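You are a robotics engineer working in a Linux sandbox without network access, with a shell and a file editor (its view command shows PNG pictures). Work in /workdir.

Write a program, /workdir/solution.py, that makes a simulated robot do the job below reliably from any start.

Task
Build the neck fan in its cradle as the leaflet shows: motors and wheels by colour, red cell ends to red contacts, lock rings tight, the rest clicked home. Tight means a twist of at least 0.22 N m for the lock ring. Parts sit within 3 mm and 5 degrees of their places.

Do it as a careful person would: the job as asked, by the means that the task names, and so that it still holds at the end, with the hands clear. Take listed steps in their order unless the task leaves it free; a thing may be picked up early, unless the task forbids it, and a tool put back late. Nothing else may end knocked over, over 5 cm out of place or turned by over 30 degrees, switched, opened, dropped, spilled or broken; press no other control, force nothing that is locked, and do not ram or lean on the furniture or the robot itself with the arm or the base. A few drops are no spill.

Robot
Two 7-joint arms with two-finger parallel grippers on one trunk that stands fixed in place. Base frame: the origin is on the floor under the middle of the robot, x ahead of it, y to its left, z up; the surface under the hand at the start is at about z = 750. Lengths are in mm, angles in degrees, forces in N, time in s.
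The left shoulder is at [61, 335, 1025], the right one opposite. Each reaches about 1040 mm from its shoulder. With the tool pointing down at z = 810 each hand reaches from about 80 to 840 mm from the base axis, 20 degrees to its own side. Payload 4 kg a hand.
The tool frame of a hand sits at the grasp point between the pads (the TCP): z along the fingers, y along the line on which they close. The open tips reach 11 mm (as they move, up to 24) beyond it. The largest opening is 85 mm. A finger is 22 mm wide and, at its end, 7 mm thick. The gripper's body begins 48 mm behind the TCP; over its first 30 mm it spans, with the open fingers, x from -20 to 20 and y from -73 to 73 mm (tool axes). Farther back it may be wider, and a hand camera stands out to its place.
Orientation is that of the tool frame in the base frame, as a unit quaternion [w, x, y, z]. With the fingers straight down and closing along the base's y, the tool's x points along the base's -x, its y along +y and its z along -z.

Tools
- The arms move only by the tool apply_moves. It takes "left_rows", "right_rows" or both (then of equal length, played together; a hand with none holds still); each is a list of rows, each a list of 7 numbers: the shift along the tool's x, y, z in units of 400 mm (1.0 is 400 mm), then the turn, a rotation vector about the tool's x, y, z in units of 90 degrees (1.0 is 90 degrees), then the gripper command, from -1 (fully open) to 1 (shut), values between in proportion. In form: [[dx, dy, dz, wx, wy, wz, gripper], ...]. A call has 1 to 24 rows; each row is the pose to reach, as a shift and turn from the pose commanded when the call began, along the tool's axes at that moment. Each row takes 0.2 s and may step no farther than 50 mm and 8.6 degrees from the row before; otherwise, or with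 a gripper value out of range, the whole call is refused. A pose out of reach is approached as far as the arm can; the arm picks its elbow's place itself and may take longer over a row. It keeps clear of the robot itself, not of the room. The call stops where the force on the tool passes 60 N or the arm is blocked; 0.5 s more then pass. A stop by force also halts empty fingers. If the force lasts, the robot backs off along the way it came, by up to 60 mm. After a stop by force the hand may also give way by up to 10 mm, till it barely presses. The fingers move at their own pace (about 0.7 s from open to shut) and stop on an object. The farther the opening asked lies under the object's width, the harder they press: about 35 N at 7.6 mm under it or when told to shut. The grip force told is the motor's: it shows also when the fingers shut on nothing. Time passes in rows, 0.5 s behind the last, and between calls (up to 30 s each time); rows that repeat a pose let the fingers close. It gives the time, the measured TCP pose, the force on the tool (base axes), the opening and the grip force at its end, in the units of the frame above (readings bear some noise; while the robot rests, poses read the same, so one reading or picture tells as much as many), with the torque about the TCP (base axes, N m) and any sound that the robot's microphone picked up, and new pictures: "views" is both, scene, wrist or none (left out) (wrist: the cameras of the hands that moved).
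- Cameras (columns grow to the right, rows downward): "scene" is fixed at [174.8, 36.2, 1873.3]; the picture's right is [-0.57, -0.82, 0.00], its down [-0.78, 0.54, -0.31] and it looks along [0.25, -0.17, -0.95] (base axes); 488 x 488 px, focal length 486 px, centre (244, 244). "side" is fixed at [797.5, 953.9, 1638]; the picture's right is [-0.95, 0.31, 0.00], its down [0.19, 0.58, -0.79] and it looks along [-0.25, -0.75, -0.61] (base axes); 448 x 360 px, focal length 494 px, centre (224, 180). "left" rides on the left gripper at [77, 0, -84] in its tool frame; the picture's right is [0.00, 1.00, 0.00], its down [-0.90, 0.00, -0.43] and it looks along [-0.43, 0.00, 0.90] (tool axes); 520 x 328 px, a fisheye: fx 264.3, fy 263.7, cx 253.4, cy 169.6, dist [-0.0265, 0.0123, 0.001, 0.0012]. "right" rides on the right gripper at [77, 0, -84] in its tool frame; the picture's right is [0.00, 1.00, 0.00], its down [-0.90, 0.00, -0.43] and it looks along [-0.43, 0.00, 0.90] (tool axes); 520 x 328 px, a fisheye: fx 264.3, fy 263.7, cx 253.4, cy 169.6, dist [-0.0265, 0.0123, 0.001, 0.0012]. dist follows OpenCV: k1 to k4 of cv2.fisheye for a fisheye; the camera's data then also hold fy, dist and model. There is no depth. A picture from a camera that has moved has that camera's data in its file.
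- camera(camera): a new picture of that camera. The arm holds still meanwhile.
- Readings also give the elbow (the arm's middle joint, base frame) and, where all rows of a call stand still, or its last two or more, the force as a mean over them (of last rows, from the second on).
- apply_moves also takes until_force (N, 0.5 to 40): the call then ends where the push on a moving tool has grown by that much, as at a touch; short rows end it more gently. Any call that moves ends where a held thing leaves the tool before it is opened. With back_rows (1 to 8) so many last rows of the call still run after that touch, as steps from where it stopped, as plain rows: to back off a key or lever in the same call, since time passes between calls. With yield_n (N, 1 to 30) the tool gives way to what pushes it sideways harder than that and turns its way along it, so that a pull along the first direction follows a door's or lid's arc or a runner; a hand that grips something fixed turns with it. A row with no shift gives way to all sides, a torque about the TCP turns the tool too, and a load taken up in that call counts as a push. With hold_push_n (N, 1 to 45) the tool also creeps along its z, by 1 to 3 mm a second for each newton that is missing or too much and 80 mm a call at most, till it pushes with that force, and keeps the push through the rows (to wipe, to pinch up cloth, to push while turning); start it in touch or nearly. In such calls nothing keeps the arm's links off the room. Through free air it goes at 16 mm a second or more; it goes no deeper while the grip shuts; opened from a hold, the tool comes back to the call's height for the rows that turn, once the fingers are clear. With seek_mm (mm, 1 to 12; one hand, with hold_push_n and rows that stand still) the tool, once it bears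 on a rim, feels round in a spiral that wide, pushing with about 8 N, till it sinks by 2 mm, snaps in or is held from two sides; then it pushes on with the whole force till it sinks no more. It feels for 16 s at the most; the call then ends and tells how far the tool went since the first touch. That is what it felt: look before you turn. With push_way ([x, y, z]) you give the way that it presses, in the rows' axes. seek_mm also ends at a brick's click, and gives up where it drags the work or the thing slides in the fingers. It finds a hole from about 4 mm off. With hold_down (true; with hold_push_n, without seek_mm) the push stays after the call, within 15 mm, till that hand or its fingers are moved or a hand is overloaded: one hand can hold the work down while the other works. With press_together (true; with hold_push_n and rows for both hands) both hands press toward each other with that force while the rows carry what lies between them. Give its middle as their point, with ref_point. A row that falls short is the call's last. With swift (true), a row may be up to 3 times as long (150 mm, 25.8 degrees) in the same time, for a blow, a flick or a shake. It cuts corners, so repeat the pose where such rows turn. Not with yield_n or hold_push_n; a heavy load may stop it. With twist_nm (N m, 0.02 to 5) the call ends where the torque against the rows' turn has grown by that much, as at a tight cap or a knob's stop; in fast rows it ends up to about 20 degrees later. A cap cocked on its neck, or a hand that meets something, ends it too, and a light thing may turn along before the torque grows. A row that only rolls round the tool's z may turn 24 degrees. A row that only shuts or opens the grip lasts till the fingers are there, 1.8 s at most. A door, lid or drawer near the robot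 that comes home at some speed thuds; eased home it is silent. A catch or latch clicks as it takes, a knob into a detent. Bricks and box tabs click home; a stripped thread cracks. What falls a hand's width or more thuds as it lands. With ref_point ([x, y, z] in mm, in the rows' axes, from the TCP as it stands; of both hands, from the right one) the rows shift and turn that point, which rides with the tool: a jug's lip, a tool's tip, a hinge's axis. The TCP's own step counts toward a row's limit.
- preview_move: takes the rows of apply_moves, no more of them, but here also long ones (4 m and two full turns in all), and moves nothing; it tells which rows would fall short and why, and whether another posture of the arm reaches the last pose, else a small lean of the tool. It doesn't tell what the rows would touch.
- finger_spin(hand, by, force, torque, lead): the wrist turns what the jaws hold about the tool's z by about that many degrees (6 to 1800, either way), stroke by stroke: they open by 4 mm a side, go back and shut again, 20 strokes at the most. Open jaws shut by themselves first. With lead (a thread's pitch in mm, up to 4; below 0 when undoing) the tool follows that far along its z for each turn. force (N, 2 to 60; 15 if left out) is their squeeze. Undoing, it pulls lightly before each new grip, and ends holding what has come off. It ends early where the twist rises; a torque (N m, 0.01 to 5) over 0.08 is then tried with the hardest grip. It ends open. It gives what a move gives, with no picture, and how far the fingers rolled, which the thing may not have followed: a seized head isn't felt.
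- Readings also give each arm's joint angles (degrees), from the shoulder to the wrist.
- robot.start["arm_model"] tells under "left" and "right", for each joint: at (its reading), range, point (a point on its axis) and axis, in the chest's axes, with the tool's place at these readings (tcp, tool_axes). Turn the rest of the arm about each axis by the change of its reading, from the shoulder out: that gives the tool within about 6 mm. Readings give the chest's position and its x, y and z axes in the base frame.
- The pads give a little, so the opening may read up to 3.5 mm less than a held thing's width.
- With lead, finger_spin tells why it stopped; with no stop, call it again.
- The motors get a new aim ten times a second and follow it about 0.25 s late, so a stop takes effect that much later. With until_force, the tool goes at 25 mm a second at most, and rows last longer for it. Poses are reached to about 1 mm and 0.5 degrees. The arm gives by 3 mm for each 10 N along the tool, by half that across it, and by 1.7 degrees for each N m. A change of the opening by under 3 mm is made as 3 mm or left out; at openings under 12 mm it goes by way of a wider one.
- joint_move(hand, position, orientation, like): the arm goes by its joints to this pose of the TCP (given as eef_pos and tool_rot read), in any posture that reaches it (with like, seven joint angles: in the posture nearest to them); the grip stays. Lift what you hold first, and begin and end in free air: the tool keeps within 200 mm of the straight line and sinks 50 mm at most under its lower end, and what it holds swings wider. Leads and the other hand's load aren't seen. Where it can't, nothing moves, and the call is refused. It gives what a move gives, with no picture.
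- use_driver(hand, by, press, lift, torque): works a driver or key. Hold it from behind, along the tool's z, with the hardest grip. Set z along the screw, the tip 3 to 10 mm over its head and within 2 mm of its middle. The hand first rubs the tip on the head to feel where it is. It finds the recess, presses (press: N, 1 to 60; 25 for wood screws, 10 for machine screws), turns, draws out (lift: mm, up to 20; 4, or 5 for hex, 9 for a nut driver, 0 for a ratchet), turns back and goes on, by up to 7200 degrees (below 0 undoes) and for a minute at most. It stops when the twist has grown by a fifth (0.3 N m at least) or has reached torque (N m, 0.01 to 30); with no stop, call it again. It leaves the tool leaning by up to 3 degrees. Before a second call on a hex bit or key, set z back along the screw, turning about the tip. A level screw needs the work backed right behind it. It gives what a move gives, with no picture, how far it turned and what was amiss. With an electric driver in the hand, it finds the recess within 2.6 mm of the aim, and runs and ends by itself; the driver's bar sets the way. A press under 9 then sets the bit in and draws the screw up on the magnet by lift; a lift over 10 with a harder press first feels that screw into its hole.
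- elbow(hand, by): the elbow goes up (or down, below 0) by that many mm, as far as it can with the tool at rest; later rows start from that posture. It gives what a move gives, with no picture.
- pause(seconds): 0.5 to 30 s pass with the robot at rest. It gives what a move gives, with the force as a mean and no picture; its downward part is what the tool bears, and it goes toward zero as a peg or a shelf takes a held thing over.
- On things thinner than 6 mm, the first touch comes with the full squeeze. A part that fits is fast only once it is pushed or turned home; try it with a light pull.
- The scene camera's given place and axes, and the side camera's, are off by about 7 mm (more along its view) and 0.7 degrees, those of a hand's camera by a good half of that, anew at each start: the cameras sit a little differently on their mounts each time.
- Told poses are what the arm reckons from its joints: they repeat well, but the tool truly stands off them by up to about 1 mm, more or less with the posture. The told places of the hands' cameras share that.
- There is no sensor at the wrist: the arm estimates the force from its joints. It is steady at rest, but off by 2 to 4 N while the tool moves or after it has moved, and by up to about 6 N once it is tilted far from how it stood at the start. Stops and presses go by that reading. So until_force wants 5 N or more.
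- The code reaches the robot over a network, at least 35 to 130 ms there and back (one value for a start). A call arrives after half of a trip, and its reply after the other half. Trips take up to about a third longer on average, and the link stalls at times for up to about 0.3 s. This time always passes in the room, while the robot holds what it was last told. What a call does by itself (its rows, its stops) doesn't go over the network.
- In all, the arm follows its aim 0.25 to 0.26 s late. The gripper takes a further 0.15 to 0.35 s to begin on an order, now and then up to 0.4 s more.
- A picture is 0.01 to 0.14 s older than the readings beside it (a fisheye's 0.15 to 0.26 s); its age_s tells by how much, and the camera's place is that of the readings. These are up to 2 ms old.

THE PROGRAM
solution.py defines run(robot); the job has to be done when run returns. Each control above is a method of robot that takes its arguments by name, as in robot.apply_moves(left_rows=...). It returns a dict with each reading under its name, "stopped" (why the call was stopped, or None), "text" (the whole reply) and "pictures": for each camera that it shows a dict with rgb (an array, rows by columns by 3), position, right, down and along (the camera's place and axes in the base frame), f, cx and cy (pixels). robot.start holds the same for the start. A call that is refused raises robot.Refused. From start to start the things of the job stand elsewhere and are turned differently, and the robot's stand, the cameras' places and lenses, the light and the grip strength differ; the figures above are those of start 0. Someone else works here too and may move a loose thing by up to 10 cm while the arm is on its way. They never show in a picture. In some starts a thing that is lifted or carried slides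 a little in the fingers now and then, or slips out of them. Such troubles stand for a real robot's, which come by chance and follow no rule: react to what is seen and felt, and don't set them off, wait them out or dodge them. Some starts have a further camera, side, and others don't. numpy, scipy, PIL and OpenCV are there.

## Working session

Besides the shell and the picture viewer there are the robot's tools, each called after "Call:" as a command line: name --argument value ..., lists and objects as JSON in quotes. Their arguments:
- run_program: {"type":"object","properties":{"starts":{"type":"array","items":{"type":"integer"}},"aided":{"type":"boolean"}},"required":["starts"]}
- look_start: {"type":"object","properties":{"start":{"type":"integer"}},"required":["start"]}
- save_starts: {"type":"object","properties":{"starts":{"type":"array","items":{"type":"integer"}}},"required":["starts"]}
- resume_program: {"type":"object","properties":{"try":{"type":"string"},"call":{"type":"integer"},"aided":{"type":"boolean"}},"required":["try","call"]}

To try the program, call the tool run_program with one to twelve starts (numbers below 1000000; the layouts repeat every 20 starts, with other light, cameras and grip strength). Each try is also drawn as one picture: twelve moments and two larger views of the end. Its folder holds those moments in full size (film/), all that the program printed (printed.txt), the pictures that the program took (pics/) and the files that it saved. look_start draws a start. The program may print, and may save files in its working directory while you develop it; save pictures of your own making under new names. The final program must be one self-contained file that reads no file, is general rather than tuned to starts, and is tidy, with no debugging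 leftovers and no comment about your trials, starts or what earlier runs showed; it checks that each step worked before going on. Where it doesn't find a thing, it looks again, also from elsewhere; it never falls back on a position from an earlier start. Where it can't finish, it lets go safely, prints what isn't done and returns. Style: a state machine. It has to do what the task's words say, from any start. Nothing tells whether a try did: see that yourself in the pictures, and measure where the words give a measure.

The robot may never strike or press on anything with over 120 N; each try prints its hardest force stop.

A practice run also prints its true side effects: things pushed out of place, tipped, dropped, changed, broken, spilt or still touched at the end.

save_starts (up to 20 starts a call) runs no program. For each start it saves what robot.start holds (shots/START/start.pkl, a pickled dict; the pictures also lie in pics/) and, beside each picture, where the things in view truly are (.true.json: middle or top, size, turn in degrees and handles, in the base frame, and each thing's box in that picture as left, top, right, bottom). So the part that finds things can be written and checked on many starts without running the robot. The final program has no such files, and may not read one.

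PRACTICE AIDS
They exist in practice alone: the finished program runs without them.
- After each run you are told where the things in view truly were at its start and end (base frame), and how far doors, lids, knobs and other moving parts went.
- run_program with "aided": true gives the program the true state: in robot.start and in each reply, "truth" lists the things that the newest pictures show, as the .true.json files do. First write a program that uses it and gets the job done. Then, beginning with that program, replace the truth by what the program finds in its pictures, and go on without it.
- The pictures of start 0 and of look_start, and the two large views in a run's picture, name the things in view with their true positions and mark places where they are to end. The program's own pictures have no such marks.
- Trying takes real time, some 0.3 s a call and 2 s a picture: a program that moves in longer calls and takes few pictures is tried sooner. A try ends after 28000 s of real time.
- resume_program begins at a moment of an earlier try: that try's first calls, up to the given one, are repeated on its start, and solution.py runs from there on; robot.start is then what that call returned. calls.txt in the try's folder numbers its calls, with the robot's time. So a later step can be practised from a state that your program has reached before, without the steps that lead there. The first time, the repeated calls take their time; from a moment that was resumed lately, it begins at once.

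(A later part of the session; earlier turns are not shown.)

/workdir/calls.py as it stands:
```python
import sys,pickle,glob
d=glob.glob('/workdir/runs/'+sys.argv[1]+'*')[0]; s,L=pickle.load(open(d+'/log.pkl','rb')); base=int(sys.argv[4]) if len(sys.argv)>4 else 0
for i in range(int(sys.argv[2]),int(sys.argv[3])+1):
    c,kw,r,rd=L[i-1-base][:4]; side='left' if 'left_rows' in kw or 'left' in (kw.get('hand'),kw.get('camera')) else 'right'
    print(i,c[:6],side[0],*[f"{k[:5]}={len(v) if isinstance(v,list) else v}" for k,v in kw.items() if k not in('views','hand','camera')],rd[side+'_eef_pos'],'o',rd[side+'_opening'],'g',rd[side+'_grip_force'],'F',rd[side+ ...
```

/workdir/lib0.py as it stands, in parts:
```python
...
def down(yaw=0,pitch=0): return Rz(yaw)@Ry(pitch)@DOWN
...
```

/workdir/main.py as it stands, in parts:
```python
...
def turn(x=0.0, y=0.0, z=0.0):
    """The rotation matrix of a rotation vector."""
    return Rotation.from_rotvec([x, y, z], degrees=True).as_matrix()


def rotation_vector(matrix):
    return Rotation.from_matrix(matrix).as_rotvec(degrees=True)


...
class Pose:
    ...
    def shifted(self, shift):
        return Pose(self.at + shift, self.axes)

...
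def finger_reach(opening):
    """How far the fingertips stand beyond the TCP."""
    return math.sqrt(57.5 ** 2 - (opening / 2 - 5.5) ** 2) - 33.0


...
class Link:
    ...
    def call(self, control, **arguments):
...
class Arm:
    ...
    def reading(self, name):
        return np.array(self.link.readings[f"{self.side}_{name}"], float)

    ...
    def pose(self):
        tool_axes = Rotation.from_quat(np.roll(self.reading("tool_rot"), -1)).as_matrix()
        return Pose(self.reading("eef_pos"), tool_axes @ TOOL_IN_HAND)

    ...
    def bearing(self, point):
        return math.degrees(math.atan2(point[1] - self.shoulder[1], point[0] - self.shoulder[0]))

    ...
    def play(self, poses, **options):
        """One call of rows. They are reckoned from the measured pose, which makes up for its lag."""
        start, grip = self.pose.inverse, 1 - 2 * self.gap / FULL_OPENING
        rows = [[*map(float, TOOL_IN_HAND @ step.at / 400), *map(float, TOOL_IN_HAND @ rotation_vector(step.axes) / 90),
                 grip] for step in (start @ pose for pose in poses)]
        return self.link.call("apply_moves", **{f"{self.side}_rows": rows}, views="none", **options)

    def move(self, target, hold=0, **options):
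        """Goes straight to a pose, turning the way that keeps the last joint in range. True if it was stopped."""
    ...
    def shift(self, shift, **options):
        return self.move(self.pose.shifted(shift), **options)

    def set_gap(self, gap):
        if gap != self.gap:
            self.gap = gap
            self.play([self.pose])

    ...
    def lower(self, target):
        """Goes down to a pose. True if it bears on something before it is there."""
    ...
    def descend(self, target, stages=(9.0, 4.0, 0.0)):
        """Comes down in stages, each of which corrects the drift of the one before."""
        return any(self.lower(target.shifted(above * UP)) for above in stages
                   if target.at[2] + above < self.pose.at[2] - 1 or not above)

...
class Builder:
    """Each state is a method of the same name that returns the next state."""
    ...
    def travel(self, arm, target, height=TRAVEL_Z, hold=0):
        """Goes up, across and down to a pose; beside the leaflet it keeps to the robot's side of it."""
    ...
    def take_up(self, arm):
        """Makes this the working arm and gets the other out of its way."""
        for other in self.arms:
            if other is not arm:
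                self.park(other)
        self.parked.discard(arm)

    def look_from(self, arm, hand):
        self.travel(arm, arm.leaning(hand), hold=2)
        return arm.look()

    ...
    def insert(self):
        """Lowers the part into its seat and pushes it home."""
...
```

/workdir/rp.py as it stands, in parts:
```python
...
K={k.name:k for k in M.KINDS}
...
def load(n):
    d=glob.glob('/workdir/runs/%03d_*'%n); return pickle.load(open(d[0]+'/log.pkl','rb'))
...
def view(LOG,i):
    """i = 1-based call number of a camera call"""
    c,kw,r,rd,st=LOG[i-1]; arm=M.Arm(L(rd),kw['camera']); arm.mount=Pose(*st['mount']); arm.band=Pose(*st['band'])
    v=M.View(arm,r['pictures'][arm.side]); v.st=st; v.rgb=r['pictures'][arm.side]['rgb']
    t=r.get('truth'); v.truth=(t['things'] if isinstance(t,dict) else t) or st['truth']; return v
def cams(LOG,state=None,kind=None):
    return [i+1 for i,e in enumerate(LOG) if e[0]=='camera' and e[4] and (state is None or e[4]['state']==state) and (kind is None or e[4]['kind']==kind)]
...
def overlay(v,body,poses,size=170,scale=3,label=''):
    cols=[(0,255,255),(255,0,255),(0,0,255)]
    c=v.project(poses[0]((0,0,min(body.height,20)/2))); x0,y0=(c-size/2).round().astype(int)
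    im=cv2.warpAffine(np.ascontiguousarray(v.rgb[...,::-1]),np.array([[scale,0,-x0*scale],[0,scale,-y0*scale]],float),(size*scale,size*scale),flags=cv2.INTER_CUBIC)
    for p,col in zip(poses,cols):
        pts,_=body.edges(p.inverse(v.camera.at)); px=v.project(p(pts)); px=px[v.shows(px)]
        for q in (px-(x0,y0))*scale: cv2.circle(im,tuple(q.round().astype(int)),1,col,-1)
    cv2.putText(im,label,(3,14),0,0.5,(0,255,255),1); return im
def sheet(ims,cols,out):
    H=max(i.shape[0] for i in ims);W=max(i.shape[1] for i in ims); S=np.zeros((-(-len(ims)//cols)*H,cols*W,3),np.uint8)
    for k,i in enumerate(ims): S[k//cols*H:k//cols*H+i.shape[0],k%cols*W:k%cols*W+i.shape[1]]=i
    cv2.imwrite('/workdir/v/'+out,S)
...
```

Call:
run_program --starts '[30,31,32,33,34,35,36,37]' --aided true

```text
start 30: the program ran to its end; ended at 428 s after 259 calls; force stops 0; side effects: none; picture: runs/022_start30/film.png
truly, at the start (base frame, mm): intake grille middle [565.0, -330.0, 759.0], turned -40.0 degrees; intake grille middle [537.0, 251.0, 759.0], turned 106.0 degrees; red motor middle [400.0, -140.0, 761.0], turned 92.0 degrees; blue motor middle [448.0, 187.0, 761.0], turned -134.0 degrees; red blower wheel middle [441.0, -214.0, 761.0], turned -127.0 degrees; blue blower wheel middle [345.0, 111.0, 761.0], turned 147.0 degrees; lock ring middle [727.0, -383.0, 758.0], turned -168.0 degrees; lock ring middle [629.0, 261.0, 758.0], turned 36.0 degrees; battery cell middle [531.0, -211.0, 763.0], turned -90.0 degrees; battery cell middle [640.0, 139.0, 759.0], turned 137.0 degrees; arm cover middle [318.0, -226.0, 759.0], turned -39.0 degrees; arm cover middle [406.0, 397.0, 759.0], turned -103.0 degrees; switch board middle [537.0, 408.0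, 764.0], turned -94.0 degrees; switch cover middle [408.0, -529.0, 759.0], turned 77.0 degrees; cell rest middle [560.0, 165.0, 754.0], turned 0.0 degrees; cell rest middle [531.0, -211.0, 754.0], turned 0.0 degrees
truly, at the end (base frame, mm): intake grille middle [617.0, -125.0, 792.0], turned 35.0 degrees; intake grille middle [482.0, -125.0, 792.0], turned -138.0 degrees; red motor middle [482.0, -124.0, 780.0], turned 106.0 degrees; blue motor middle [618.0, -125.0, 780.0], turned -120.0 degrees; red blower wheel middle [482.0, -124.0, 786.0], turned -98.0 degrees; blue blower wheel middle [618.0, -125.0, 786.0], turned 161.0 degrees; lock ring middle [727.0, -383.0, 758.0], turned -168.0 degrees; lock ring middle [482.0, -124.0, 791.0], turned 164.0 degrees; battery cell middle [531.0, -211.0, 763.0], turned -90.0 degrees; battery cell middle [640.0, 139.0, 759.0], turned 137.0 degrees; arm cover middle [318.0, -226.0, 759.0], turned -39.0 degrees; arm cover middle [406.0, 397.0, 759.0], turned -103.0 degrees; switch board middle [537.0, 408.0, 764.0], turned -94.0 degrees; switch cover middle [408.0, -529.0, 759.0], turned 77.0 degrees; cell rest middle [531.0, -211.0, 754.0], turned 0.0 degrees
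Not done: lock ring (red side), lock ring (blue side), cell (red side), cell (blue side), arm cover (red side), arm cover (blue side), switch board (nape), switch cover (nape)

start 31: the program ran to its end; ended at 651 s after 448 calls; force stops 0; side effects: none; picture: runs/022_start31/film.png
truly, at the start (base frame, mm): intake grille middle [355.0, -422.0, 759.0], turned -168.0 degrees; intake grille middle [489.0, 463.0, 759.0], turned 46.0 degrees; red motor middle [464.0, -313.0, 761.0], turned 150.0 degrees; blue motor middle [474.0, 166.0, 761.0], turned 62.0 degrees; red blower wheel middle [409.0, -243.0, 761.0], turned 36.0 degrees; blue blower wheel middle [333.0, 149.0, 761.0], turned 23.0 degrees; lock ring middle [653.0, -362.0, 758.0], turned 101.0 degrees; lock ring middle [605.0, 347.0, 758.0], turned 129.0 degrees; battery cell middle [665.0, -234.0, 759.0], turned 16.0 degrees; battery cell middle [640.0, 172.0, 759.0], turned 45.0 degrees; arm cover middle [310.0, -84.0, 759.0], turned 124.0 degrees; arm cover middle [505.0, 245.0, 759.0], turned 73.0 degrees; switch board middle [362.0, 379.0, 764.0], turned -66.0 degrees; switch cover middle [525.0, -455.0, 759.0], turned -46.0 degrees; cell rest middle [560.0, -215.0, 754.0], turned 0.0 degrees; cell rest middle [560.0, 165.0, 754.0], turned 0.0 degrees
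truly, at the end (base frame, mm): intake grille middle [618.0, -125.0, 792.0], turned 162.0 degrees; intake grille middle [482.0, -125.0, 792.0], turned 30.0 degrees; blue motor middle [618.0, -125.0, 780.0], turned 91.0 degrees; red blower wheel middle [482.0, -125.0, 786.0], turned 67.0 degrees; blue blower wheel middle [618.0, -125.0, 786.0], turned -82.0 degrees; lock ring middle [618.0, -125.0, 787.0], turned 43.0 degrees; lock ring middle [482.0, -125.0, 787.0], turned 114.0 degrees; battery cell middle [482.0, -41.0, 772.0], turned 1.0 degrees; battery cell middle [618.0, -41.0, 772.0], turned 179.0 degrees; arm cover middle [618.0, -41.0, 776.0], turned -180.0 degrees; arm cover middle [482.0, -41.0, 776.0], turned 0.0 degrees; switch board middle [550.0, 79.0, 780.0], turned 1.0 degrees; switch cover middle [550.0, 79.0, 781.0], turned 0.0 degrees; cell rest middle [560.0, -215.0, 754.0], turned 0.0 degrees
The neck fan is built.

start 32: the program ran to its end; ended at 632 s after 456 calls; force stops 0; side effects: none; picture: runs/022_start32/film.png
truly, at the start (base frame, mm): intake grille middle [667.0, -244.0, 759.0], turned -118.0 degrees; intake grille middle [337.0, 34.0, 759.0], turned 12.0 degrees; red motor middle [308.0, -65.0, 761.0], turned 1.0 degrees; blue motor middle [478.0, 165.0, 761.0], turned -129.0 degrees; red blower wheel middle [412.0, -217.0, 761.0], turned -31.0 degrees; blue blower wheel middle [380.0, 175.0, 761.0], turned 119.0 degrees; lock ring middle [595.0, -335.0, 758.0], turned 14.0 degrees; lock ring middle [598.0, 344.0, 758.0], turned -112.0 degrees; battery cell middle [561.0, -238.0, 763.0], turned -114.0 degrees; battery cell middle [618.0, 197.0, 762.0], turned -83.0 degrees; arm cover middle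 [386.0, -141.0, 759.0], turned -71.0 degrees; arm cover middle [485.0, 455.0, 759.0], turned 122.0 degrees; switch board middle [419.0, 322.0, 764.0], turned 23.0 degrees; switch cover middle [364.0, -403.0, 759.0], turned -77.0 degrees; cell rest middle [561.0, -238.0, 754.0], turned -24.0 degrees; neck band middle [550.0, -29.0, 772.0], turned 0.0 degrees
truly, at the end (base frame, mm): intake grille middle [482.0, -125.0, 792.0], turned -61.0 degrees; intake grille middle [618.0, -125.0, 792.0], turned 12.0 degrees; red motor middle [482.0, -125.0, 780.0], turned 2.0 degrees; blue motor middle [618.0, -125.0, 780.0], turned -113.0 degrees; red blower wheel middle [482.0, -125.0, 786.0], turned -2.0 degrees; blue blower wheel middle [618.0, -125.0, 786.0], turned 120.0 degrees; lock ring middle [618.0, -125.0, 787.0], turned 60.0 degrees; lock ring middle [482.0, -125.0, 787.0], turned -122.0 degrees; battery cell middle [482.0, -41.0, 772.0], turned 0.0 degrees; battery cell middle [618.0, -41.0, 772.0], turned 0.0 degrees; arm cover middle [618.0, -41.0, 776.0], turned 0.0 degrees; arm cover middle [482.0, -41.0, 776.0], turned 0.0 degrees; switch board middle [549.0, 79.0, 780.0], turned 0.0 degrees; switch cover middle [549.0, 79.0, 781.0], turned 0.0 degrees; cell rest middle [561.0, -238.0, 754.0], turned -24.0 degrees
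The neck fan is built.

start 33: the program ran to its end; ended at 645 s after 436 calls; force stops 0; side effects: none; picture: runs/022_start33/film.png
truly, at the start (base frame, mm): intake grille middle [381.0, -318.0, 759.0], turned 141.0 degrees; intake grille middle [300.0, 146.0, 759.0], turned -89.0 degrees; red motor middle [401.0, -222.0, 761.0], turned -66.0 degrees; blue motor middle [366.0, 21.0, 761.0], turned -124.0 degrees; red blower wheel middle [368.0, -119.0, 761.0], turned -88.0 degrees; blue blower wheel middle [418.0, 167.0, 761.0], turned 43.0 degrees; lock ring middle [590.0, -357.0, 758.0], turned -74.0 degrees; lock ring middle [601.0, 275.0, 758.0], turned 102.0 degrees; battery cell middle [594.0, -217.0, 763.0], turned -169.0 degrees; battery cell middle [655.0, 172.0, 759.0], turned 22.0 degrees; arm cover middle [661.0, -233.0, 759.0], turned 170.0 degrees; arm cover middle [546.0, 420.0, 759.0], turned -111.0 degrees; switch board middle [390.0, 429.0, 764.0], turned -131.0 degrees; switch cover middle [439.0, -431.0, 759.0], turned 133.0 degrees; cell rest middle [560.0, 165.0, 754.0], turned 0.0 degrees; cell rest middle [560.0, -215.0, 754.0], turned 0.0 degrees
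truly, at the end (base frame, mm): intake grille middle [482.0, -126.0, 792.0], turned -174.0 degrees; intake grille middle [618.0, -124.0, 792.0], turned -88.0 degrees; red motor middle [482.0, -125.0, 780.0], turned -35.0 degrees; blue motor middle [618.0, -125.0, 780.0], turned -108.0 degrees; red blower wheel middle [482.0, -125.0, 786.0], turned -72.0 degrees; blue blower wheel middle [618.0, -125.0, 786.0], turned 44.0 degrees; lock ring middle [618.0, -125.0, 787.0], turned -25.0 degrees; lock ring middle [482.0, -125.0, 787.0], turned 89.0 degrees; battery cell middle [618.0, -41.0, 772.0], turned 0.0 degrees; battery cell middle [482.0, -41.0, 772.0], turned 0.0 degrees; arm cover middle [618.0, -41.0, 776.0], turned -180.0 degrees; arm cover middle [482.0, -41.0, 776.0], turned -180.0 degrees; switch board middle [549.0, 79.0, 780.0], turned -180.0 degrees; switch cover middle [549.0, 79.0, 781.0], turned -180.0 degrees; cell rest middle [560.0, -215.0, 754.0], turned 0.0 degrees
The neck fan is built.

start 34: the program ran to its end; ended at 644 s after 452 calls; force stops 0; side effects: none; picture: runs/022_start34/film.png
truly, at the start (base frame, mm): intake grille middle [362.0, -92.0, 759.0], turned 86.0 degrees; intake grille middle [326.0, 404.0, 759.0], turned 71.0 degrees; red motor middle [402.0, -201.0, 761.0], turned -109.0 degrees; blue motor middle [559.0, 189.0, 761.0], turned -122.0 degrees; red blower wheel middle [281.0, -265.0, 761.0], turned 56.0 degrees; blue blower wheel middle [454.0, 166.0, 761.0], turned -100.0 degrees; lock ring middle [499.0, -531.0, 758.0], turned -119.0 degrees; lock ring middle [572.0, 313.0, 758.0], turned -114.0 degrees; battery cell middle [613.0, -256.0, 763.0], turned -104.0 degrees; battery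 cell middle [650.0, 97.0, 759.0], turned -98.0 degrees; arm cover middle [618.0, -393.0, 759.0], turned -177.0 degrees; arm cover middle [365.0, 151.0, 759.0], turned 14.0 degrees; switch board middle [640.0, 218.0, 764.0], turned 21.0 degrees; switch cover middle [473.0, -291.0, 759.0], turned 172.0 degrees; cell rest middle [560.0, 115.0, 754.0], turned 0.0 degrees; neck band middle [550.0, -79.0, 772.0], turned 0.0 degrees
truly, at the end (base frame, mm): intake grille middle [618.0, -175.0, 792.0], turned 117.0 degrees; intake grille middle [482.0, -175.0, 792.0], turned 23.0 degrees; red motor middle [482.0, -175.0, 780.0], turned -79.0 degrees; blue motor middle [618.0, -175.0, 780.0], turned -92.0 degrees; red blower wheel middle [482.0, -175.0, 786.0], turned 86.0 degrees; blue blower wheel middle [618.0, -175.0, 786.0], turned -70.0 degrees; lock ring middle [618.0, -175.0, 787.0], turned -23.0 degrees; lock ring middle [482.0, -175.0, 787.0], turned -138.0 degrees; battery cell middle [618.0, -91.0, 772.0], turned 0.0 degrees; arm cover middle [618.0, -91.0, 776.0], turned 0.0 degrees; arm cover middle [482.0, -91.0, 776.0], turned 0.0 degrees; switch board middle [550.0, 29.0, 780.0], turned 1.0 degrees; switch cover middle [550.0, 29.0, 781.0], turned -180.0 degrees
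The neck fan is built.

start 35: the program ran to its end; ended at 349 s after 298 calls; force stops 0; side effects: none; picture: runs/022_start35/film.png
truly, at the start (base frame, mm): intake grille middle [555.0, -529.0, 759.0], turned -100.0 degrees; intake grille middle [280.0, 263.0, 759.0], turned 113.0 degrees; red motor middle [455.0, -182.0, 761.0], turned -144.0 degrees; blue motor middle [399.0, 116.0, 761.0], turned 67.0 degrees; red blower wheel middle [493.0, -285.0, 761.0], turned -39.0 degrees; blue blower wheel middle [452.0, 272.0, 761.0], turned -69.0 degrees; lock ring middle [726.0, -329.0, 758.0], turned -88.0 degrees; lock ring middle [539.0, 322.0, 758.0], turned 144.0 degrees; battery cell middle [656.0, -231.0, 759.0], turned -137.0 degrees; battery cell middle [512.0, 128.0, 759.0], turned -108.0 degrees; arm cover middle [325.0, -110.0, 759.0], turned -66.0 degrees; arm cover middle [616.0, 249.0, 759.0], turned 178.0 degrees; switch board middle [410.0, 483.0, 764.0], turned -161.0 degrees; switch cover middle [332.0, -271.0, 759.0], turned 71.0 degrees; cell rest middle [560.0, -215.0, 754.0], turned 0.0 degrees; cell rest middle [520.0, 168.0, 754.0], turned -2.0 degrees
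truly, at the end (base frame, mm): intake grille middle [618.0, -126.0, 792.0], turned -25.0 degrees; intake grille middle [370.0, -39.0, 759.0], turned -144.0 degrees; red blower wheel middle [482.0, -125.0, 786.0], turned 7.0 degrees; blue blower wheel middle [618.0, -126.0, 786.0], turned -109.0 degrees; lock ring middle [726.0, -329.0, 758.0], turned -88.0 degrees; lock ring middle [539.0, 322.0, 758.0], turned 144.0 degrees; battery cell middle [656.0, -231.0, 759.0], turned -137.0 degrees; battery cell middle [512.0, 128.0, 759.0], turned -108.0 degrees; arm cover middle [325.0, -110.0, 759.0], turned -66.0 degrees; arm cover middle [616.0, 249.0, 759.0], turned 178.0 degrees; switch board middle [410.0, 483.0, 764.0], turned -161.0 degrees; switch cover middle [332.0, -271.0, 759.0], turned 71.0 degrees; cell rest middle [560.0, -215.0, 754.0], turned 0.0 degrees
Not done: intake grille (red side), lock ring (red side), lock ring (blue side), cell (red side), cell (blue side), arm cover (red side), arm cover (blue side), switch board (nape), switch cover (nape)

start 36: the program ran to its end; ended at 670 s after 452 calls; force stops 0; side effects: none; picture: runs/022_start36/film.png
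truly, at the start (base frame, mm): intake grille middle [579.0, -267.0, 759.0], turned 66.0 degrees; intake grille middle [373.0, 477.0, 759.0], turned -125.0 degrees; red motor middle [409.0, -94.0, 761.0], turned 166.0 degrees; blue motor middle [375.0, 184.0, 761.0], turned 179.0 degrees; red blower wheel middle [491.0, -113.0, 761.0], turned 75.0 degrees; blue blower wheel middle [515.0, 308.0, 761.0], turned 15.0 degrees; lock ring middle [675.0, -237.0, 758.0], turned -138.0 degrees; lock ring middle [639.0, 513.0, 758.0], turned 126.0 degrees; battery cell middle [595.0, -156.0, 763.0], turned -78.0 degrees; battery cell middle [595.0, 286.0, 763.0], turned -66.0 degrees; arm cover middle [412.0, -257.0, 759.0], turned -34.0 degrees; arm cover middle [372.0, 387.0, 759.0], turned -119.0 degrees; switch board middle [320.0, 215.0, 764.0], turned -23.0 degrees; switch cover middle [564.0, -358.0, 759.0], turned -156.0 degrees; cell rest middle [595.0, -156.0, 754.0], turned 12.0 degrees; neck band middle [550.0, 71.0, 772.0], turned 0.0 degrees
truly, at the end (base frame, mm): intake grille middle [618.0, -25.0, 792.0], turned 141.0 degrees; intake grille middle [482.0, -25.0, 792.0], turned -155.0 degrees; red motor middle [482.0, -25.0, 780.0], turned -176.0 degrees; blue motor middle [618.0, -25.0, 780.0], turned -151.0 degrees; red blower wheel middle [482.0, -25.0, 786.0], turned 91.0 degrees; blue blower wheel middle [618.0, -25.0, 786.0], turned 10.0 degrees; lock ring middle [618.0, -25.0, 787.0], turned -88.0 degrees; lock ring middle [482.0, -25.0, 787.0], turned 98.0 degrees; battery cell middle [482.0, 59.0, 773.0], turned 0.0 degrees; battery cell middle [618.0, 59.0, 772.0], turned 1.0 degrees; arm cover middle [482.0, 59.0, 776.0], turned 0.0 degrees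; arm cover middle [618.0, 59.0, 776.0], turned -180.0 degrees; switch board middle [550.0, 179.0, 780.0], turned 0.0 degrees; switch cover middle [550.0, 179.0, 781.0], turned -180.0 degrees; cell rest middle [595.0, -156.0, 754.0], turned 12.0 degrees
The neck fan is built.

start 37: the program ran to its end; ended at 629 s after 416 calls; force stops 0; side effects: none; picture: runs/022_start37/film.png
truly, at the start (base frame, mm): intake grille middle [678.0, -309.0, 759.0], turned 164.0 degrees; intake grille middle [507.0, 369.0, 759.0], turned -156.0 degrees; red motor middle [320.0, -197.0, 761.0], turned -101.0 degrees; blue motor middle [530.0, 197.0, 761.0], turned 154.0 degrees; red blower wheel middle [485.0, -321.0, 761.0], turned -14.0 degrees; blue blower wheel middle [371.0, 107.0, 761.0], turned -36.0 degrees; lock ring middle [627.0, -457.0, 758.0], turned 0.0 degrees; lock ring middle [540.0, 276.0, 758.0], turned -160.0 degrees; battery cell middle [565.0, -320.0, 759.0], turned -127.0 degrees; battery cell middle [550.0, 98.0, 759.0], turned -96.0 degrees; arm cover middle [291.0, -382.0, 759.0], turned 23.0 degrees; arm cover middle [648.0, 108.0, 759.0], turned 4.0 degrees; switch board middle [459.0, 170.0, 764.0], turned 37.0 degrees; switch cover middle [439.0, -491.0, 759.0], turned -11.0 degrees; cell rest middle [560.0, -265.0, 754.0], turned 0.0 degrees; neck band middle [550.0, -79.0, 772.0], turned 0.0 degrees
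truly, at the end (base frame, mm): intake grille middle [618.0, -174.0, 792.0], turned -135.0 degrees; intake grille middle [482.0, -175.0, 792.0], turned -171.0 degrees; red motor middle [482.0, -175.0, 780.0], turned -85.0 degrees; blue motor middle [618.0, -174.0, 780.0], turned 168.0 degrees; red blower wheel middle [482.0, -175.0, 786.0], turned 32.0 degrees; blue blower wheel middle [618.0, -174.0, 786.0], turned -37.0 degrees; lock ring middle [618.0, -174.0, 787.0], turned 62.0 degrees; lock ring middle [482.0, -175.0, 787.0], turned 175.0 degrees; battery cell middle [618.0, -90.0, 773.0], turned 0.0 degrees; battery cell middle [482.0, -91.0, 773.0], turned -179.0 degrees; arm cover middle [618.0, -90.0, 776.0], turned -180.0 degrees; arm cover middle [482.0, -91.0, 776.0], turned 0.0 degrees; switch board middle [542.0, 29.0, 786.0], turned 0.0 degrees; switch cover middle [439.0, -491.0, 759.0], turned -11.0 degrees; cell rest middle [560.0, -265.0, 754.0], turned 0.0 degrees
Not done: switch board (nape), switch cover (nape)
```

```bash
cd /workdir && python summ.py 022 | cut -c1-160; python - <<'E'
from rp import *
ims=[]
for d in ('022_start31','022_start37'):
    s,LOG=pickle.load(open(f'runs/{d}/log.pkl','rb'))
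    for i in cams(LOG,'align','switch board')[:0]+cams(LOG,'align','arm cover')[:1]+cams(LOG,'align','cell')[1:]:
        v=view(LOG,i); ims.append(v.rgb[...,::-1])
sheet(ims,2,'a.png')
E
```

```text
## 022_start30 Not done: lock ring (red side), lock ring (blue side), cell (red side), cell (blue side),  cpu 11.36
 = lock ring (red side) left cost 1.38 from [629, 262, 750, -0]
    held fit moved [2.63, 0.07, -0.52] q 0.51 TRUE moved [0.1, -0.5, 7.3] tilt 0
    #242 fingers rolled: 900.0
    #243 fingers rolled: 770.0
    take_out #257 t=423
## 022_start31 The neck fan is built. cpu 13.30
 = intake grille (red side) left cost 1.41 from [486, 462, 750, -0]
    touch [-0.04, -1.14, 2.79] SEEK [1.0, 1.5, -2.9] stopped in row 3 (left hand): it sank and bears again
## 022_start32 The neck fan is built. cpu 13.29
 = red wheel (red side) right cost 0.49 from [411, -219, 750, -0]
    stir 3.50
 = arm cover (blue side) right cost 1.86 from [383, -140, 750, 20]
    held fit moved [-0.11, -0.14, -4.76] q 0.81 TRUE moved [-0.9, -0.2, -4.5] tilt 0
## 022_start33 The neck fan is built. cpu 13.70
 = arm cover (red side) left cost 1.54 from [546, 421, 750, 160]
    held fit moved [-0.07, -0.05, -3.88] q 0.69 TRUE moved [0.1, 0.2, -3.7] tilt 0
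 = switch board (nape) left cost 1.50 from [392, 428, 750, 46]
    held fit moved [1.09, 0.02, -2.9] q 0.81 TRUE moved [-0.4, 1.1, -1.0] tilt 0
    touch [-0.01, 0.11, 9.6] SEEK [-1.2, -1.8, -9.4] stopped in row 3 (left hand): it sank and bears aga
 = switch cover (nape) right cost 2.08 from [439, -431, 750, 133]
    held fit moved [0.3, -0.06, -2.36] q 0.86 TRUE moved [-0.3, 0.9, -3.0] tilt 0
## 022_start34 The neck fan is built. cpu 13.61
 = arm cover (red side) left cost 1.55 from [364, 152, 750, 107]
    held fit moved [-0.44, 0.03, -5.7] q 0.70 TRUE moved [0.7, -0.6, -4.6] tilt 1
 = switch board (nape) left cost 1.45 from [641, 218, 750, 10]
    held fit moved [0.97, -0.13, -1.66] q 0.57 TRUE moved [-0.8, -0.6, 0.7] tilt 0
## 022_start35 Not done: intake grille (red side), lock ring (red side), lock ring (blue side), cell (red cpu 13.51
 = RELAY blue wheel left cost 1.31 from [452, 273, 750, -0]
    search #150 t=174
 = RELAY blue wheel left cost 1.31 from [405, 308, 750, -0]
    set_down #164 t=192
 = intake grille (red side) left cost 3.20 from [280, 264, 750, -0]
    #238 stopped in row 8 (left hand): the held thing left the tool; the commanded pose is now the measured one
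    search #239 t=280
 = intake grille (red side) right cost 0.49 from [370, -39, 750, -0]
    opening 56.90 held None
    opening 57.10 held None
    opening 57.10 held None
    opening 57.10 held None
    opening 56.90 held None
    opening 56.90 held None
## 022_start36 The neck fan is built. cpu 13.37
 = red motor (red side) right cost 0.48 from [408, -97, 750, -0]
    search #53 t=81
 = intake grille (blue side) right cost 1.61 from [578, -267, 750, -0]
    held fit moved [-0.61, -0.25, 0.01] q 0.70 TRUE moved [-2.2, -0.7, 1.0] tilt 1
 = switch board (nape) left cost 1.34 from [320, 216, 750, 159]
    held fit moved [0.48, -0.05, -1.77] q 0.78 TRUE moved [-0.8, -0.1, -0.9] tilt 0
## 022_start37 Not done: switch board (nape), switch cover (nape) cpu 13.25
 = switch board (nape) left cost 1.73 from [460, 169, 750, 28]
    held fit moved [-2.24, -0.49, 3.69] q 0.67 TRUE moved [-0.1, -1.0, 0.7] tilt 0
    touch [-0.09, -0.62, 14.75] SEEK [-7.9, 2.1, -1.0]
    take_out #414 t=624
```

View /workdir/v/a.png

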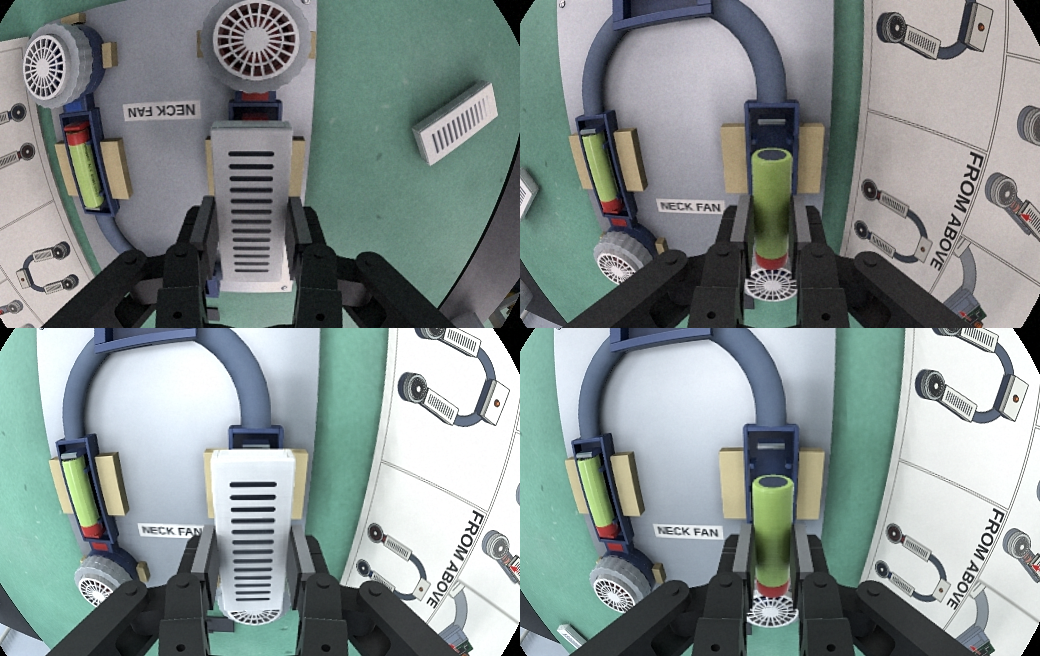

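```bash
cd /workdir && awk '/==  lock/{f=1} f' runs/022_start30/trace.txt | grep -v 'fit 1' | cut -c1-150; python calls.py 022_start30 229 244 | cut -c1-170; python - <<'E'
from rp import *
ims=[]
for d,k in (('022_start30','lock ring'),('022_start33','switch board'),('022_start34','switch board'),('022_start37','switch board')):
    s,LOG=pickle.load(open(f'runs/{d}/log.pkl','rb'))
    v=view(LOG,cams(LOG,'align',k)[0]); ims.append(overlay(v,K[k].body,[v.hand@Pose(*v.st['held'])],*((195,2) if 'ring' in k else (130,3))))
    if 'ring' in k:
        for e in LOG[241:243]: print(e[2]['text'].split('\n')[-3:])
sheet(ims,4,'a.png')
E
```

```text
==  lock ring (red side) left cost 1.38 from [629.0, 262.0, 750.0, -0.0] gy 180.0 goal [-68.0, -96.0, 21.0, -0.0, -0.0]
inspect #221 t=252
  fit 2 [628.92, 261.34, 750.0, 0.0, 0.0] q 0.86 TRUE [629.0, 261.0, 758.0] y36.0 t0 z[750.0, 766.0]
grasp #227 t=261
    descended err [0.48, -0.04, 0.22]
  opening 57.60 held [0.63, 0.0, -24.7, -180.0, 0.34]
carry #230 t=265
align #232 t=269
  held fit moved [2.63, 0.07, -0.52] q 0.51 TRUE moved [0.1, -0.5, 7.3] tilt 0
  band [550.12, -29.46, 0.07] 
insert #233 t=269
    descended err [-0.3, -0.43, -0.59]
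    touch [-0.48, -0.16, 3.62]
screw #239 t=275
     #242 fingers rolled: 900.0
     #243 fingers rolled: 770.0
check #244 t=403
    touch [0.06, -0.15, 3.76]
take_out #257 t=423
finish #257 t=423
cpu 11.36
229 apply_ l left_=1 until=7.0 [629.4, 261.3, 774.7] o 72.0 g 0.1 F [-1.3, -0.1, -0.2] 
230 apply_ l left_=1 [629.4, 261.3, 774.7] o 57.6 g 40.7 F [-1.3, -0.1, -0.2] 
231 apply_ l left_=2 [628.8, 261.4, 839.4] o 57.1 g 39.3 F [-2.3, -0.9, -0.9] 
232 apply_ l left_=13 [482.7, -125.4, 839.6] o 57.1 g 39.5 F [0.0, 0.9, -0.2] 
233 camera l [482.7, -125.4, 839.6] o 57.1 g 39.5 F [0.0, 0.9, -0.2] 
234 apply_ l left_=1 until=7.0 [487.5, -124.6, 826.1] o 57.1 g 40.2 F [-2.3, -3.0, 0.0] 
235 apply_ l left_=1 until=7.0 [486.7, -125.5, 821.6] o 57.1 g 39.7 F [-3.2, -1.2, -0.3] 
236 apply_ l left_=1 until=7.0 [486.2, -125.6, 816.7] o 57.1 g 39.3 F [1.2, -0.9, -1.9] 
237 apply_ l left_=1 until=7.0 [486.1, -125.2, 807.9] o 57.1 g 39.6 F [-0.7, 0.0, 1.3] stopped in row 1 (left hand): the force on th
238 apply_ l left_=1 [486.0, -125.3, 807.9] o 57.1 g 39.9 F [-1.3, 0.6, 3.9] 
239 apply_ l left_=1 [486.1, -125.3, 807.9] o 57.1 g 39.5 F [-0.9, 0.2, 3.1] 
240 apply_ l left_=1 [485.7, -125.0, 807.4] o 68.4 g 0.0 F [-0.7, -0.7, 0.3] 
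241 apply_ l left_=1 [483.0, -125.7, 809.0] o 68.4 g 0.1 F [-0.4, -0.8, -1.4] 
242 finger l by=900 torqu=0.45 lead=2.5 [481.7, -123.8, 808.6] o 71.5 g 0.0 F [2.4, -0.3, 1.2] 
243 finger l by=900 torqu=0.45 lead=2.5 [481.6, -124.2, 806.9] o 71.5 g 0.0 F [-0.8, -0.9, 2.8] 
244 apply_ l left_=1 [481.7, -124.2, 806.9] o 68.8 g 0.1 F [-0.8, -0.9, 2.7] 
['chest axes: [[1.0, 0.0, 0.0], [0.0, 1.0, 0.0], [0.0, 0.0, 1.0]]', 'fingers rolled: 900.0', 'strokes: 6']
['chest axes: [[1.0, 0.0, 0.0], [0.0, 1.0, 0.0], [0.0, 0.0, 1.0]]', 'fingers rolled: 770.0', 'strokes: 5']
```

View /workdir/v/a.png

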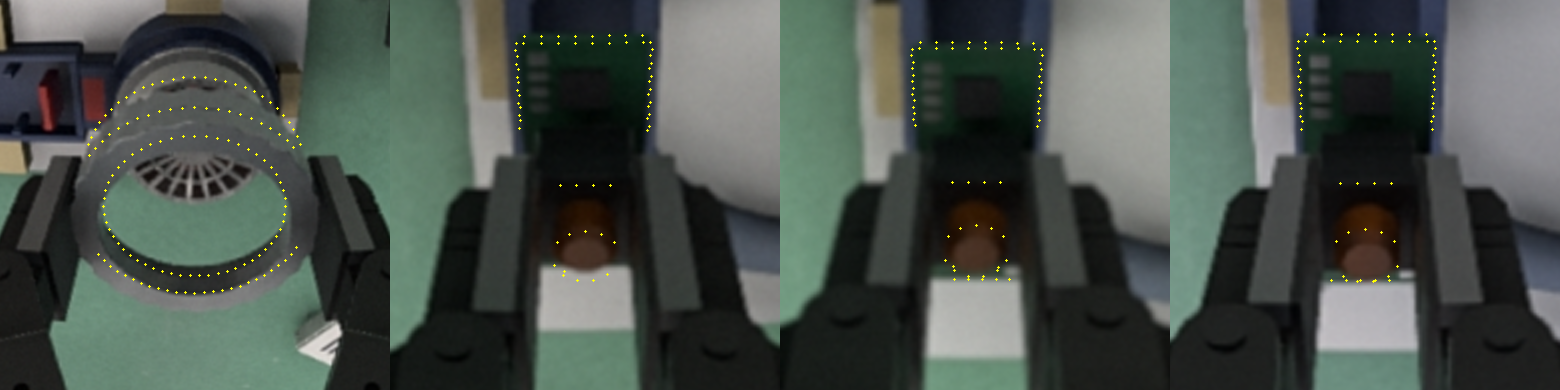

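```bash
cd /workdir
python - <<'E'
import pickle,numpy as np
s=pickle.load(open('/workdir/shots/0/start.pkl','rb'))
m=s['arm_model']
for side in ('left','right'):
    print(side,{k:v for k,v in m[side].items() if k!='joints'} if isinstance(m[side],dict) else '')
    for j in m[side]['joints']: print('  ',j)
E
python calls.py 022_start35 236 247 | cut -c1-150
```

```text
left {'at': [6.55, 22.6, -33.81, 83.49, 12.64, 77.68, 139.07], 'range': [[-175.0, 175.0], [-126.0, 126.0], [-175.0, 175.0], [2.0, 145.0], [-175.0, 175.0], [-117.0, 117.0], [-175.0, 175.0]], 'point': [[60.0, 330.0, -128.4], [60.6, 335.3, 0.0], [141.7, 332.5, 194.2], [218.1, 318.3, 389.8], [368.0, 179.8, 346.9], [446.0, 111.8, 324.4], [445.9, 111.5, 156.9]], 'axis': [[0.0, 0.0, -1.0], [0.114, 0.9935, 0.0], [0.3818, -0.0438, 0.9232], [0.6051, 0.7669, -0.2138], [0.7374, -0.6411, -0.2125], [0.6561, 0.7547, -0.0001], [0.0006, -0.0006, -1.0]], 'slides': [False, False, False, False, False, False, False], 'tcp': [446.0, 111.5, 14.9], 'tool_axes': [[-1.0, 0.0013, -0.0006], [0.0013, 1.0, -0.0006], [0.0006, -0.0006, -1.0]]}
236 apply_ l left_=1 [280.9, 263.2, 782.0] o 42.4 g 41.3 F [0.6, 2.4, -0.5] 
237 apply_ l left_=2 [280.9, 263.1, 846.6] o 42.4 g 41.0 F [-0.6, 1.3, -1.4] 
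238 apply_ l left_=14 [409.7, 13.7, 845.6] o 13.2 g 1.7 F [1.4, 1.5, 1.0] stopped in row 8 (left hand): the held thing 
239 apply_ l left_=1 [409.5, 13.7, 845.8] o 52.8 g 0.1 F [1.5, 1.0, 0.8] 
240 apply_ l left_=1 [409.8, 13.5, 850.0] o 85.2 g 0.0 F [0.8, 2.0, -0.4] 
241 apply_ l left_=8 [409.7, 13.9, 1040.5] o 85.2 g 0.0 F [-0.2, 0.0, -1.1] 
242 camera l [409.7, 13.9, 1040.5] o 85.2 g 0.0 F [-0.2, 0.0, -1.1] 
243 apply_ l left_=12 [338.5, 510.6, 1009.9] o 85.2 g 0.0 F [1.3, 0.6, -1.1] 
244 apply_ r right=13 [302.5, -28.6, 848.8] o 85.2 g 0.0 F [-1.6, -0.4, -0.8] 
245 camera r [302.5, -28.6, 848.8] o 85.2 g 0.0 F [-1.6, -0.4, -0.8] 
246 apply_ r right=5 [369.7, -39.9, 804.1] o 57.1 g 0.1 F [-2.6, 1.4, -0.6] 
247 camera r [369.7, -39.9, 804.1] o 57.1 g 0.1 F [-2.6, 1.4, -0.6] Traceback (most recent call last):
  File "<stdin>", line 6, in <module>
KeyError: 'joints'
```

```bash
cd /workdir && cat > exp.py <<'E'
"""experiment harness: exp.run(robot, resume, fn) with a loaded Builder"""
import sys; sys.path.insert(0,'/workdir')
import importlib,dev,numpy as np
importlib.reload(dev)
def run(robot,resume,fn):
    def patched(orig):
        def inst(r):
            orig(r); dev.M.Builder.run=lambda b:(dev.ST['snap'].append(('exp',0)),fn(b,dev.M,dev.say))
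        return inst
    dev.install=patched(dev.install); dev.run(robot,resume)
def truth(b,name,side='left'):
    b.link.call('camera',camera='scene'); return [(t['centre'],t['yaw'],t['tilt'],t['foot_top_z']) for t in dev.ST['truth'] if t['name']==name]
E
cat > solution.py <<'E'
import sys; sys.path.insert(0,'/workdir')
import importlib,exp,numpy as np
importlib.reload(exp)
def fn(b,M,say):
    P=M.Pose; L,R=b.arms
    J=lambda a:(a.reading('joint angles').round(),a.reading('elbow').round())
    L.set_gap(18.0)
    for yaw,pitches in ((90,(45,60,70,80,88)),(270,(-30,-40,-50,-60))):
        L.move(P.of(340,190,900,yaw,0))
        for p in pitches:
            L.move(P.of(340,190,880,yaw,p)); t=L.lower(P.of(340,190,745,yaw,p)); say('pitch',p,t,L.pose.at-(0,0,750),round(L.pose.pitch,1),*J(L),L.reading('ft_torque'))
            L.shift(60*M.UP)
        L.move(P.of(340,190,900,yaw,0))
    L.move(P.of(420,200,960,135,0)); R.move(P.of(420,-200,960,-135,0))
    def H(y,sign,roll): return P.of(420,y,960,90*sign,90)@P.of(yaw=roll)
    def go(a,t):
        s=a.pose; rv=M.rotation_vector(s.axes.T@t.axes); n=int(max(np.linalg.norm(rv)/8,np.linalg.norm(t.at-s.at)/42))+1
        r=a.play([P(s.at+(t.at-s.at)*k/n,s.axes@M.turn(*(rv*k/n))) for k in range(1,n+1)]); say(a.side,a.pose.at,*J(a),'err',np.linalg.norm(M.rotation_vector(a.pose.axes.T@t.axes)))
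    for roll in (0,45,-45,0):
        go(L,H(90,1,roll)); go(R,H(0,-1,roll))
    go(L,H(90,1,90)); go(R,H(0,-1,-90)); go(L,H(90,1,0)); go(R,H(0,-1,0)); go(L,H(90,1,-90)); go(R,H(0,-1,90))
    b.link.call('camera',camera='scene')
def run(robot): exp.run(robot,('022_start35',239,'search'),fn)
E
```

```text
(no output)
```

Call:
resume_program --try "022_start35" --call 239 --aided true

```text
start 35: the program ran to its end; ended at 421 s after 70 calls; force stops 0; side effects: none; picture: runs/023_start35/film.png
truly, at the start (base frame, mm): intake grille middle [555.0, -529.0, 759.0], turned -100.0 degrees; intake grille middle [280.0, 263.0, 759.0], turned 113.0 degrees; red motor middle [455.0, -182.0, 761.0], turned -144.0 degrees; blue motor middle [399.0, 116.0, 761.0], turned 67.0 degrees; red blower wheel middle [493.0, -285.0, 761.0], turned -39.0 degrees; blue blower wheel middle [452.0, 272.0, 761.0], turned -69.0 degrees; lock ring middle [726.0, -329.0, 758.0], turned -88.0 degrees; lock ring middle [539.0, 322.0, 758.0], turned 144.0 degrees; battery cell middle [656.0, -231.0, 759.0], turned -137.0 degrees; battery cell middle [512.0, 128.0, 759.0], turned -108.0 degrees; arm cover middle [325.0, -110.0, 759.0], turned -66.0 degrees; arm cover middle [616.0, 249.0, 759.0], turned 178.0 degrees; switch board middle [410.0, 483.0, 764.0], turned -161.0 degrees; switch cover middle [332.0, -271.0, 759.0], turned 71.0 degrees; cell rest middle [560.0, -215.0, 754.0], turned 0.0 degrees; cell rest middle [520.0, 168.0, 754.0], turned -2.0 degrees
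truly, at the end (base frame, mm): intake grille middle [618.0, -126.0, 792.0], turned -25.0 degrees; intake grille middle [370.0, -39.0, 759.0], turned -144.0 degrees; red motor middle [482.0, -125.0, 780.0], turned -174.0 degrees; blue motor middle [618.0, -126.0, 780.0], turned 67.0 degrees; red blower wheel middle [482.0, -125.0, 786.0], turned 7.0 degrees; blue blower wheel middle [618.0, -126.0, 786.0], turned -109.0 degrees; lock ring middle [726.0, -329.0, 758.0], turned -88.0 degrees; lock ring middle [539.0, 322.0, 758.0], turned 144.0 degrees; battery cell middle [656.0, -231.0, 759.0], turned -137.0 degrees; battery cell middle [512.0, 128.0, 759.0], turned -108.0 degrees; arm cover middle [325.0, -110.0, 759.0], turned -66.0 degrees; arm cover middle [616.0, 249.0, 759.0], turned 178.0 degrees; switch board middle [410.0, 483.0, 764.0], turned -161.0 degrees; switch cover middle [332.0, -271.0, 759.0], turned 71.0 degrees; neck band middle [550.0, -29.0, 772.0], turned 0.0 degrees; cell rest middle [520.0, 168.0, 754.0], turned -2.0 degrees
```

```bash
cd /workdir && grep -v touch runs/023*/trace.txt | cut -c1-190
```

```text
pitch 45 True [339.7, 190.1, 24.7] 45.10 [-49.0, 62.0, -47.0, 135.0, -15.0, 9.0, 121.0] [295.0, 615.0, 1226.0] [-0.15, -0.43, 0.1]
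pitch 60 True [339.3, 189.3, 21.4] 60.30 [-60.0, 77.0, -48.0, 129.0, -10.0, 19.0, 129.0] [258.0, 688.0, 1122.0] [0.26, 0.0, -0.13]
pitch 70 True [339.9, 188.6, 20.9] 69.80 [-65.0, 86.0, -48.0, 124.0, -6.0, 27.0, 132.0] [231.0, 713.0, 1058.0] [0.39, -0.19, -0.12]
pitch 80 True [339.4, 189.5, 37.5] 80.00 [-69.0, 94.0, -49.0, 120.0, -5.0, 36.0, 133.0] [203.0, 725.0, 1004.0] [0.34, -0.47, -0.05]
pitch 88 True [339.7, 190.2, 49.8] 88.00 [-71.0, 99.0, -50.0, 116.0, -6.0, 42.0, 135.0] [186.0, 727.0, 963.0] [0.11, -0.53, -0.09]
pitch -30 True [340.1, 189.9, 26.4] -29.80 [-26.0, 43.0, -31.0, 137.0, -60.0, 11.0, -28.0] [312.0, 459.0, 1336.0] [-0.12, -0.33, 0.19]
pitch -40 True [339.8, 188.8, 25.4] -40.50 [-34.0, 50.0, -30.0, 136.0, -69.0, 19.0, -9.0] [321.0, 512.0, 1300.0] [-0.07, -0.06, -0.11]
pitch -50 True [340.3, 189.1, 23.6] -50.30 [-39.0, 57.0, -26.0, 134.0, -64.0, 27.0, -4.0] [328.0, 555.0, 1258.0] [0.19, -0.41, 0.0]
pitch -60 True [340.2, 190.2, 32.1] -59.50 [-42.0, 62.0, -23.0, 130.0, -60.0, 37.0, -2.0] [329.0, 582.0, 1228.0] [0.36, -0.17, -0.11]
left [419.8, 89.5, 960.1] [-51.0, 80.0, -62.0, 120.0, -45.0, 36.0, 145.0] [314.0, 656.0, 1107.0] err 0.28
right [419.7, -0.3, 959.1] [-42.0, 100.0, -83.0, 121.0, 9.0, 11.0, 93.0] [359.0, -618.0, 957.0] err 0.28
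left [419.7, 90.7, 959.7] [-47.0, 72.0, -53.0, 120.0, -57.0, 45.0, 111.0] [328.0, 625.0, 1159.0] err 0.46
right [420.2, 0.6, 959.7] [-42.0, 104.0, -87.0, 121.0, 32.0, 13.0, 116.0] [355.0, -615.0, 929.0] err 0.31
left [419.8, 89.4, 960.4] [-55.0, 93.0, -76.0, 120.0, -12.0, 26.0, 159.0] [291.0, 682.0, 1008.0] err 0.31
right [420.0, -0.1, 960.5] [-42.0, 97.0, -81.0, 121.0, -10.0, 11.0, 66.0] [363.0, -618.0, 978.0] err 0.47
left [420.5, 90.4, 960.0] [-54.0, 88.0, -72.0, 120.0, -26.0, 29.0, 127.0] [298.0, 676.0, 1048.0] err 0.16
right [419.7, -0.0, 959.2] [-42.0, 100.0, -83.0, 121.0, 9.0, 11.0, 93.0] [359.0, -618.0, 955.0] err 0.28
left [420.3, 90.3, 959.5] [-47.0, 73.0, -54.0, 120.0, -56.0, 44.0, 66.0] [326.0, 629.0, 1154.0] err 0.2
right [419.9, 0.1, 960.6] [-42.0, 94.0, -77.0, 121.0, -33.0, 13.0, 44.0] [368.0, -617.0, 1004.0] err 0.16
left [420.3, 89.4, 960.5] [-54.0, 88.0, -71.0, 120.0, -27.0, 29.0, 128.0] [299.0, 676.0, 1047.0] err 0.0
right [420.0, 0.1, 960.2] [-42.0, 100.0, -83.0, 121.0, 7.0, 11.0, 96.0] [359.0, -618.0, 955.0] err 0.36
left [419.6, 90.5, 960.3] [-56.0, 108.0, -90.0, 120.0, 31.0, 29.0, 162.0] [273.0, 672.0, 903.0] err 0.36
right [419.7, -0.3, 960.2] [-42.0, 108.0, -91.0, 121.0, 52.0, 16.0, 143.0] [349.0, -610.0, 902.0] err 0.42
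cpu 0.33
```

```bash
cd /workdir
cat > solution.py <<'E'
import sys; sys.path.insert(0,'/workdir')
import importlib,exp,numpy as np
importlib.reload(exp)
def fn(b,M,say):
    P=M.Pose; L,R=b.arms; UP=M.UP
    J=lambda a:(a.reading('joint angles').round(),a.reading('elbow').round())
    def looks(arm,p):
        arm.gap=85.; y=arm.bearing(p)+180
        for t in (-55,55,0): b.look_from(arm,P.of(p[0],p[1],835,y+t)@P.of(x=0 if t else 60))
    def turn(arm,c,width,d,a,bb,name):
        b.take_up(arm); arm.gap=min(width+16,85); reach=M.finger_reach(width)
        def hand(yaw,pitch):
            h=P.of(*c,yaw,pitch); tip=np.array(c,float)-4*h.axes[:,2]; tip[2]=max(tip[2],752+11*abs(h.axes[2,0])); return P(tip+reach*h.axes[:,2],h.axes)
        g=hand(d+180,-a); b.travel(arm,P.of(c[0],c[1],860,d+180)); arm.move(g.shifted(45*UP),hold=2); t=arm.descend(g,stages=(6,0)); say('grasp',t,*J(arm))
        arm.set_gap(0.); say(' opening',arm.opening); arm.shift(70*UP); arm.move(P.of(c[0],c[1],860,d+180)); arm.move(P.of(c[0],c[1],860,d))
        r=hand(d,bb); arm.move(r.shifted(60*UP),hold=1); t=arm.lower(r.shifted(-5*UP)); say('release',t,arm.pose.at,*J(arm),exp.truth(b,name))
        arm.set_gap(min(width+20,85)); arm.shift(80*UP); arm.move(P.of(c[0],c[1],860,d)); say(' ->',exp.truth(b,name))
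    b.take_up(R); looks(R,(370,-39))
    turn(R,(370,-39,763),50.6,R.bearing((370,-39))+80,52,75,'intake grille')
    b.take_up(L)
    turn(L,(539,322,758),58,105,52,75,'lock ring'); looks(L,(539,340))
    turn(L,(616,249,760),34,88,52,75,'arm cover'); looks(L,(616,260))
    turn(L,(410,483,760),50,109,30,65,'switch board'); looks(L,(410,483))
def run(robot): exp.run(robot,('022_start35',239,'search'),fn)
E
```

```text
(no output)
```

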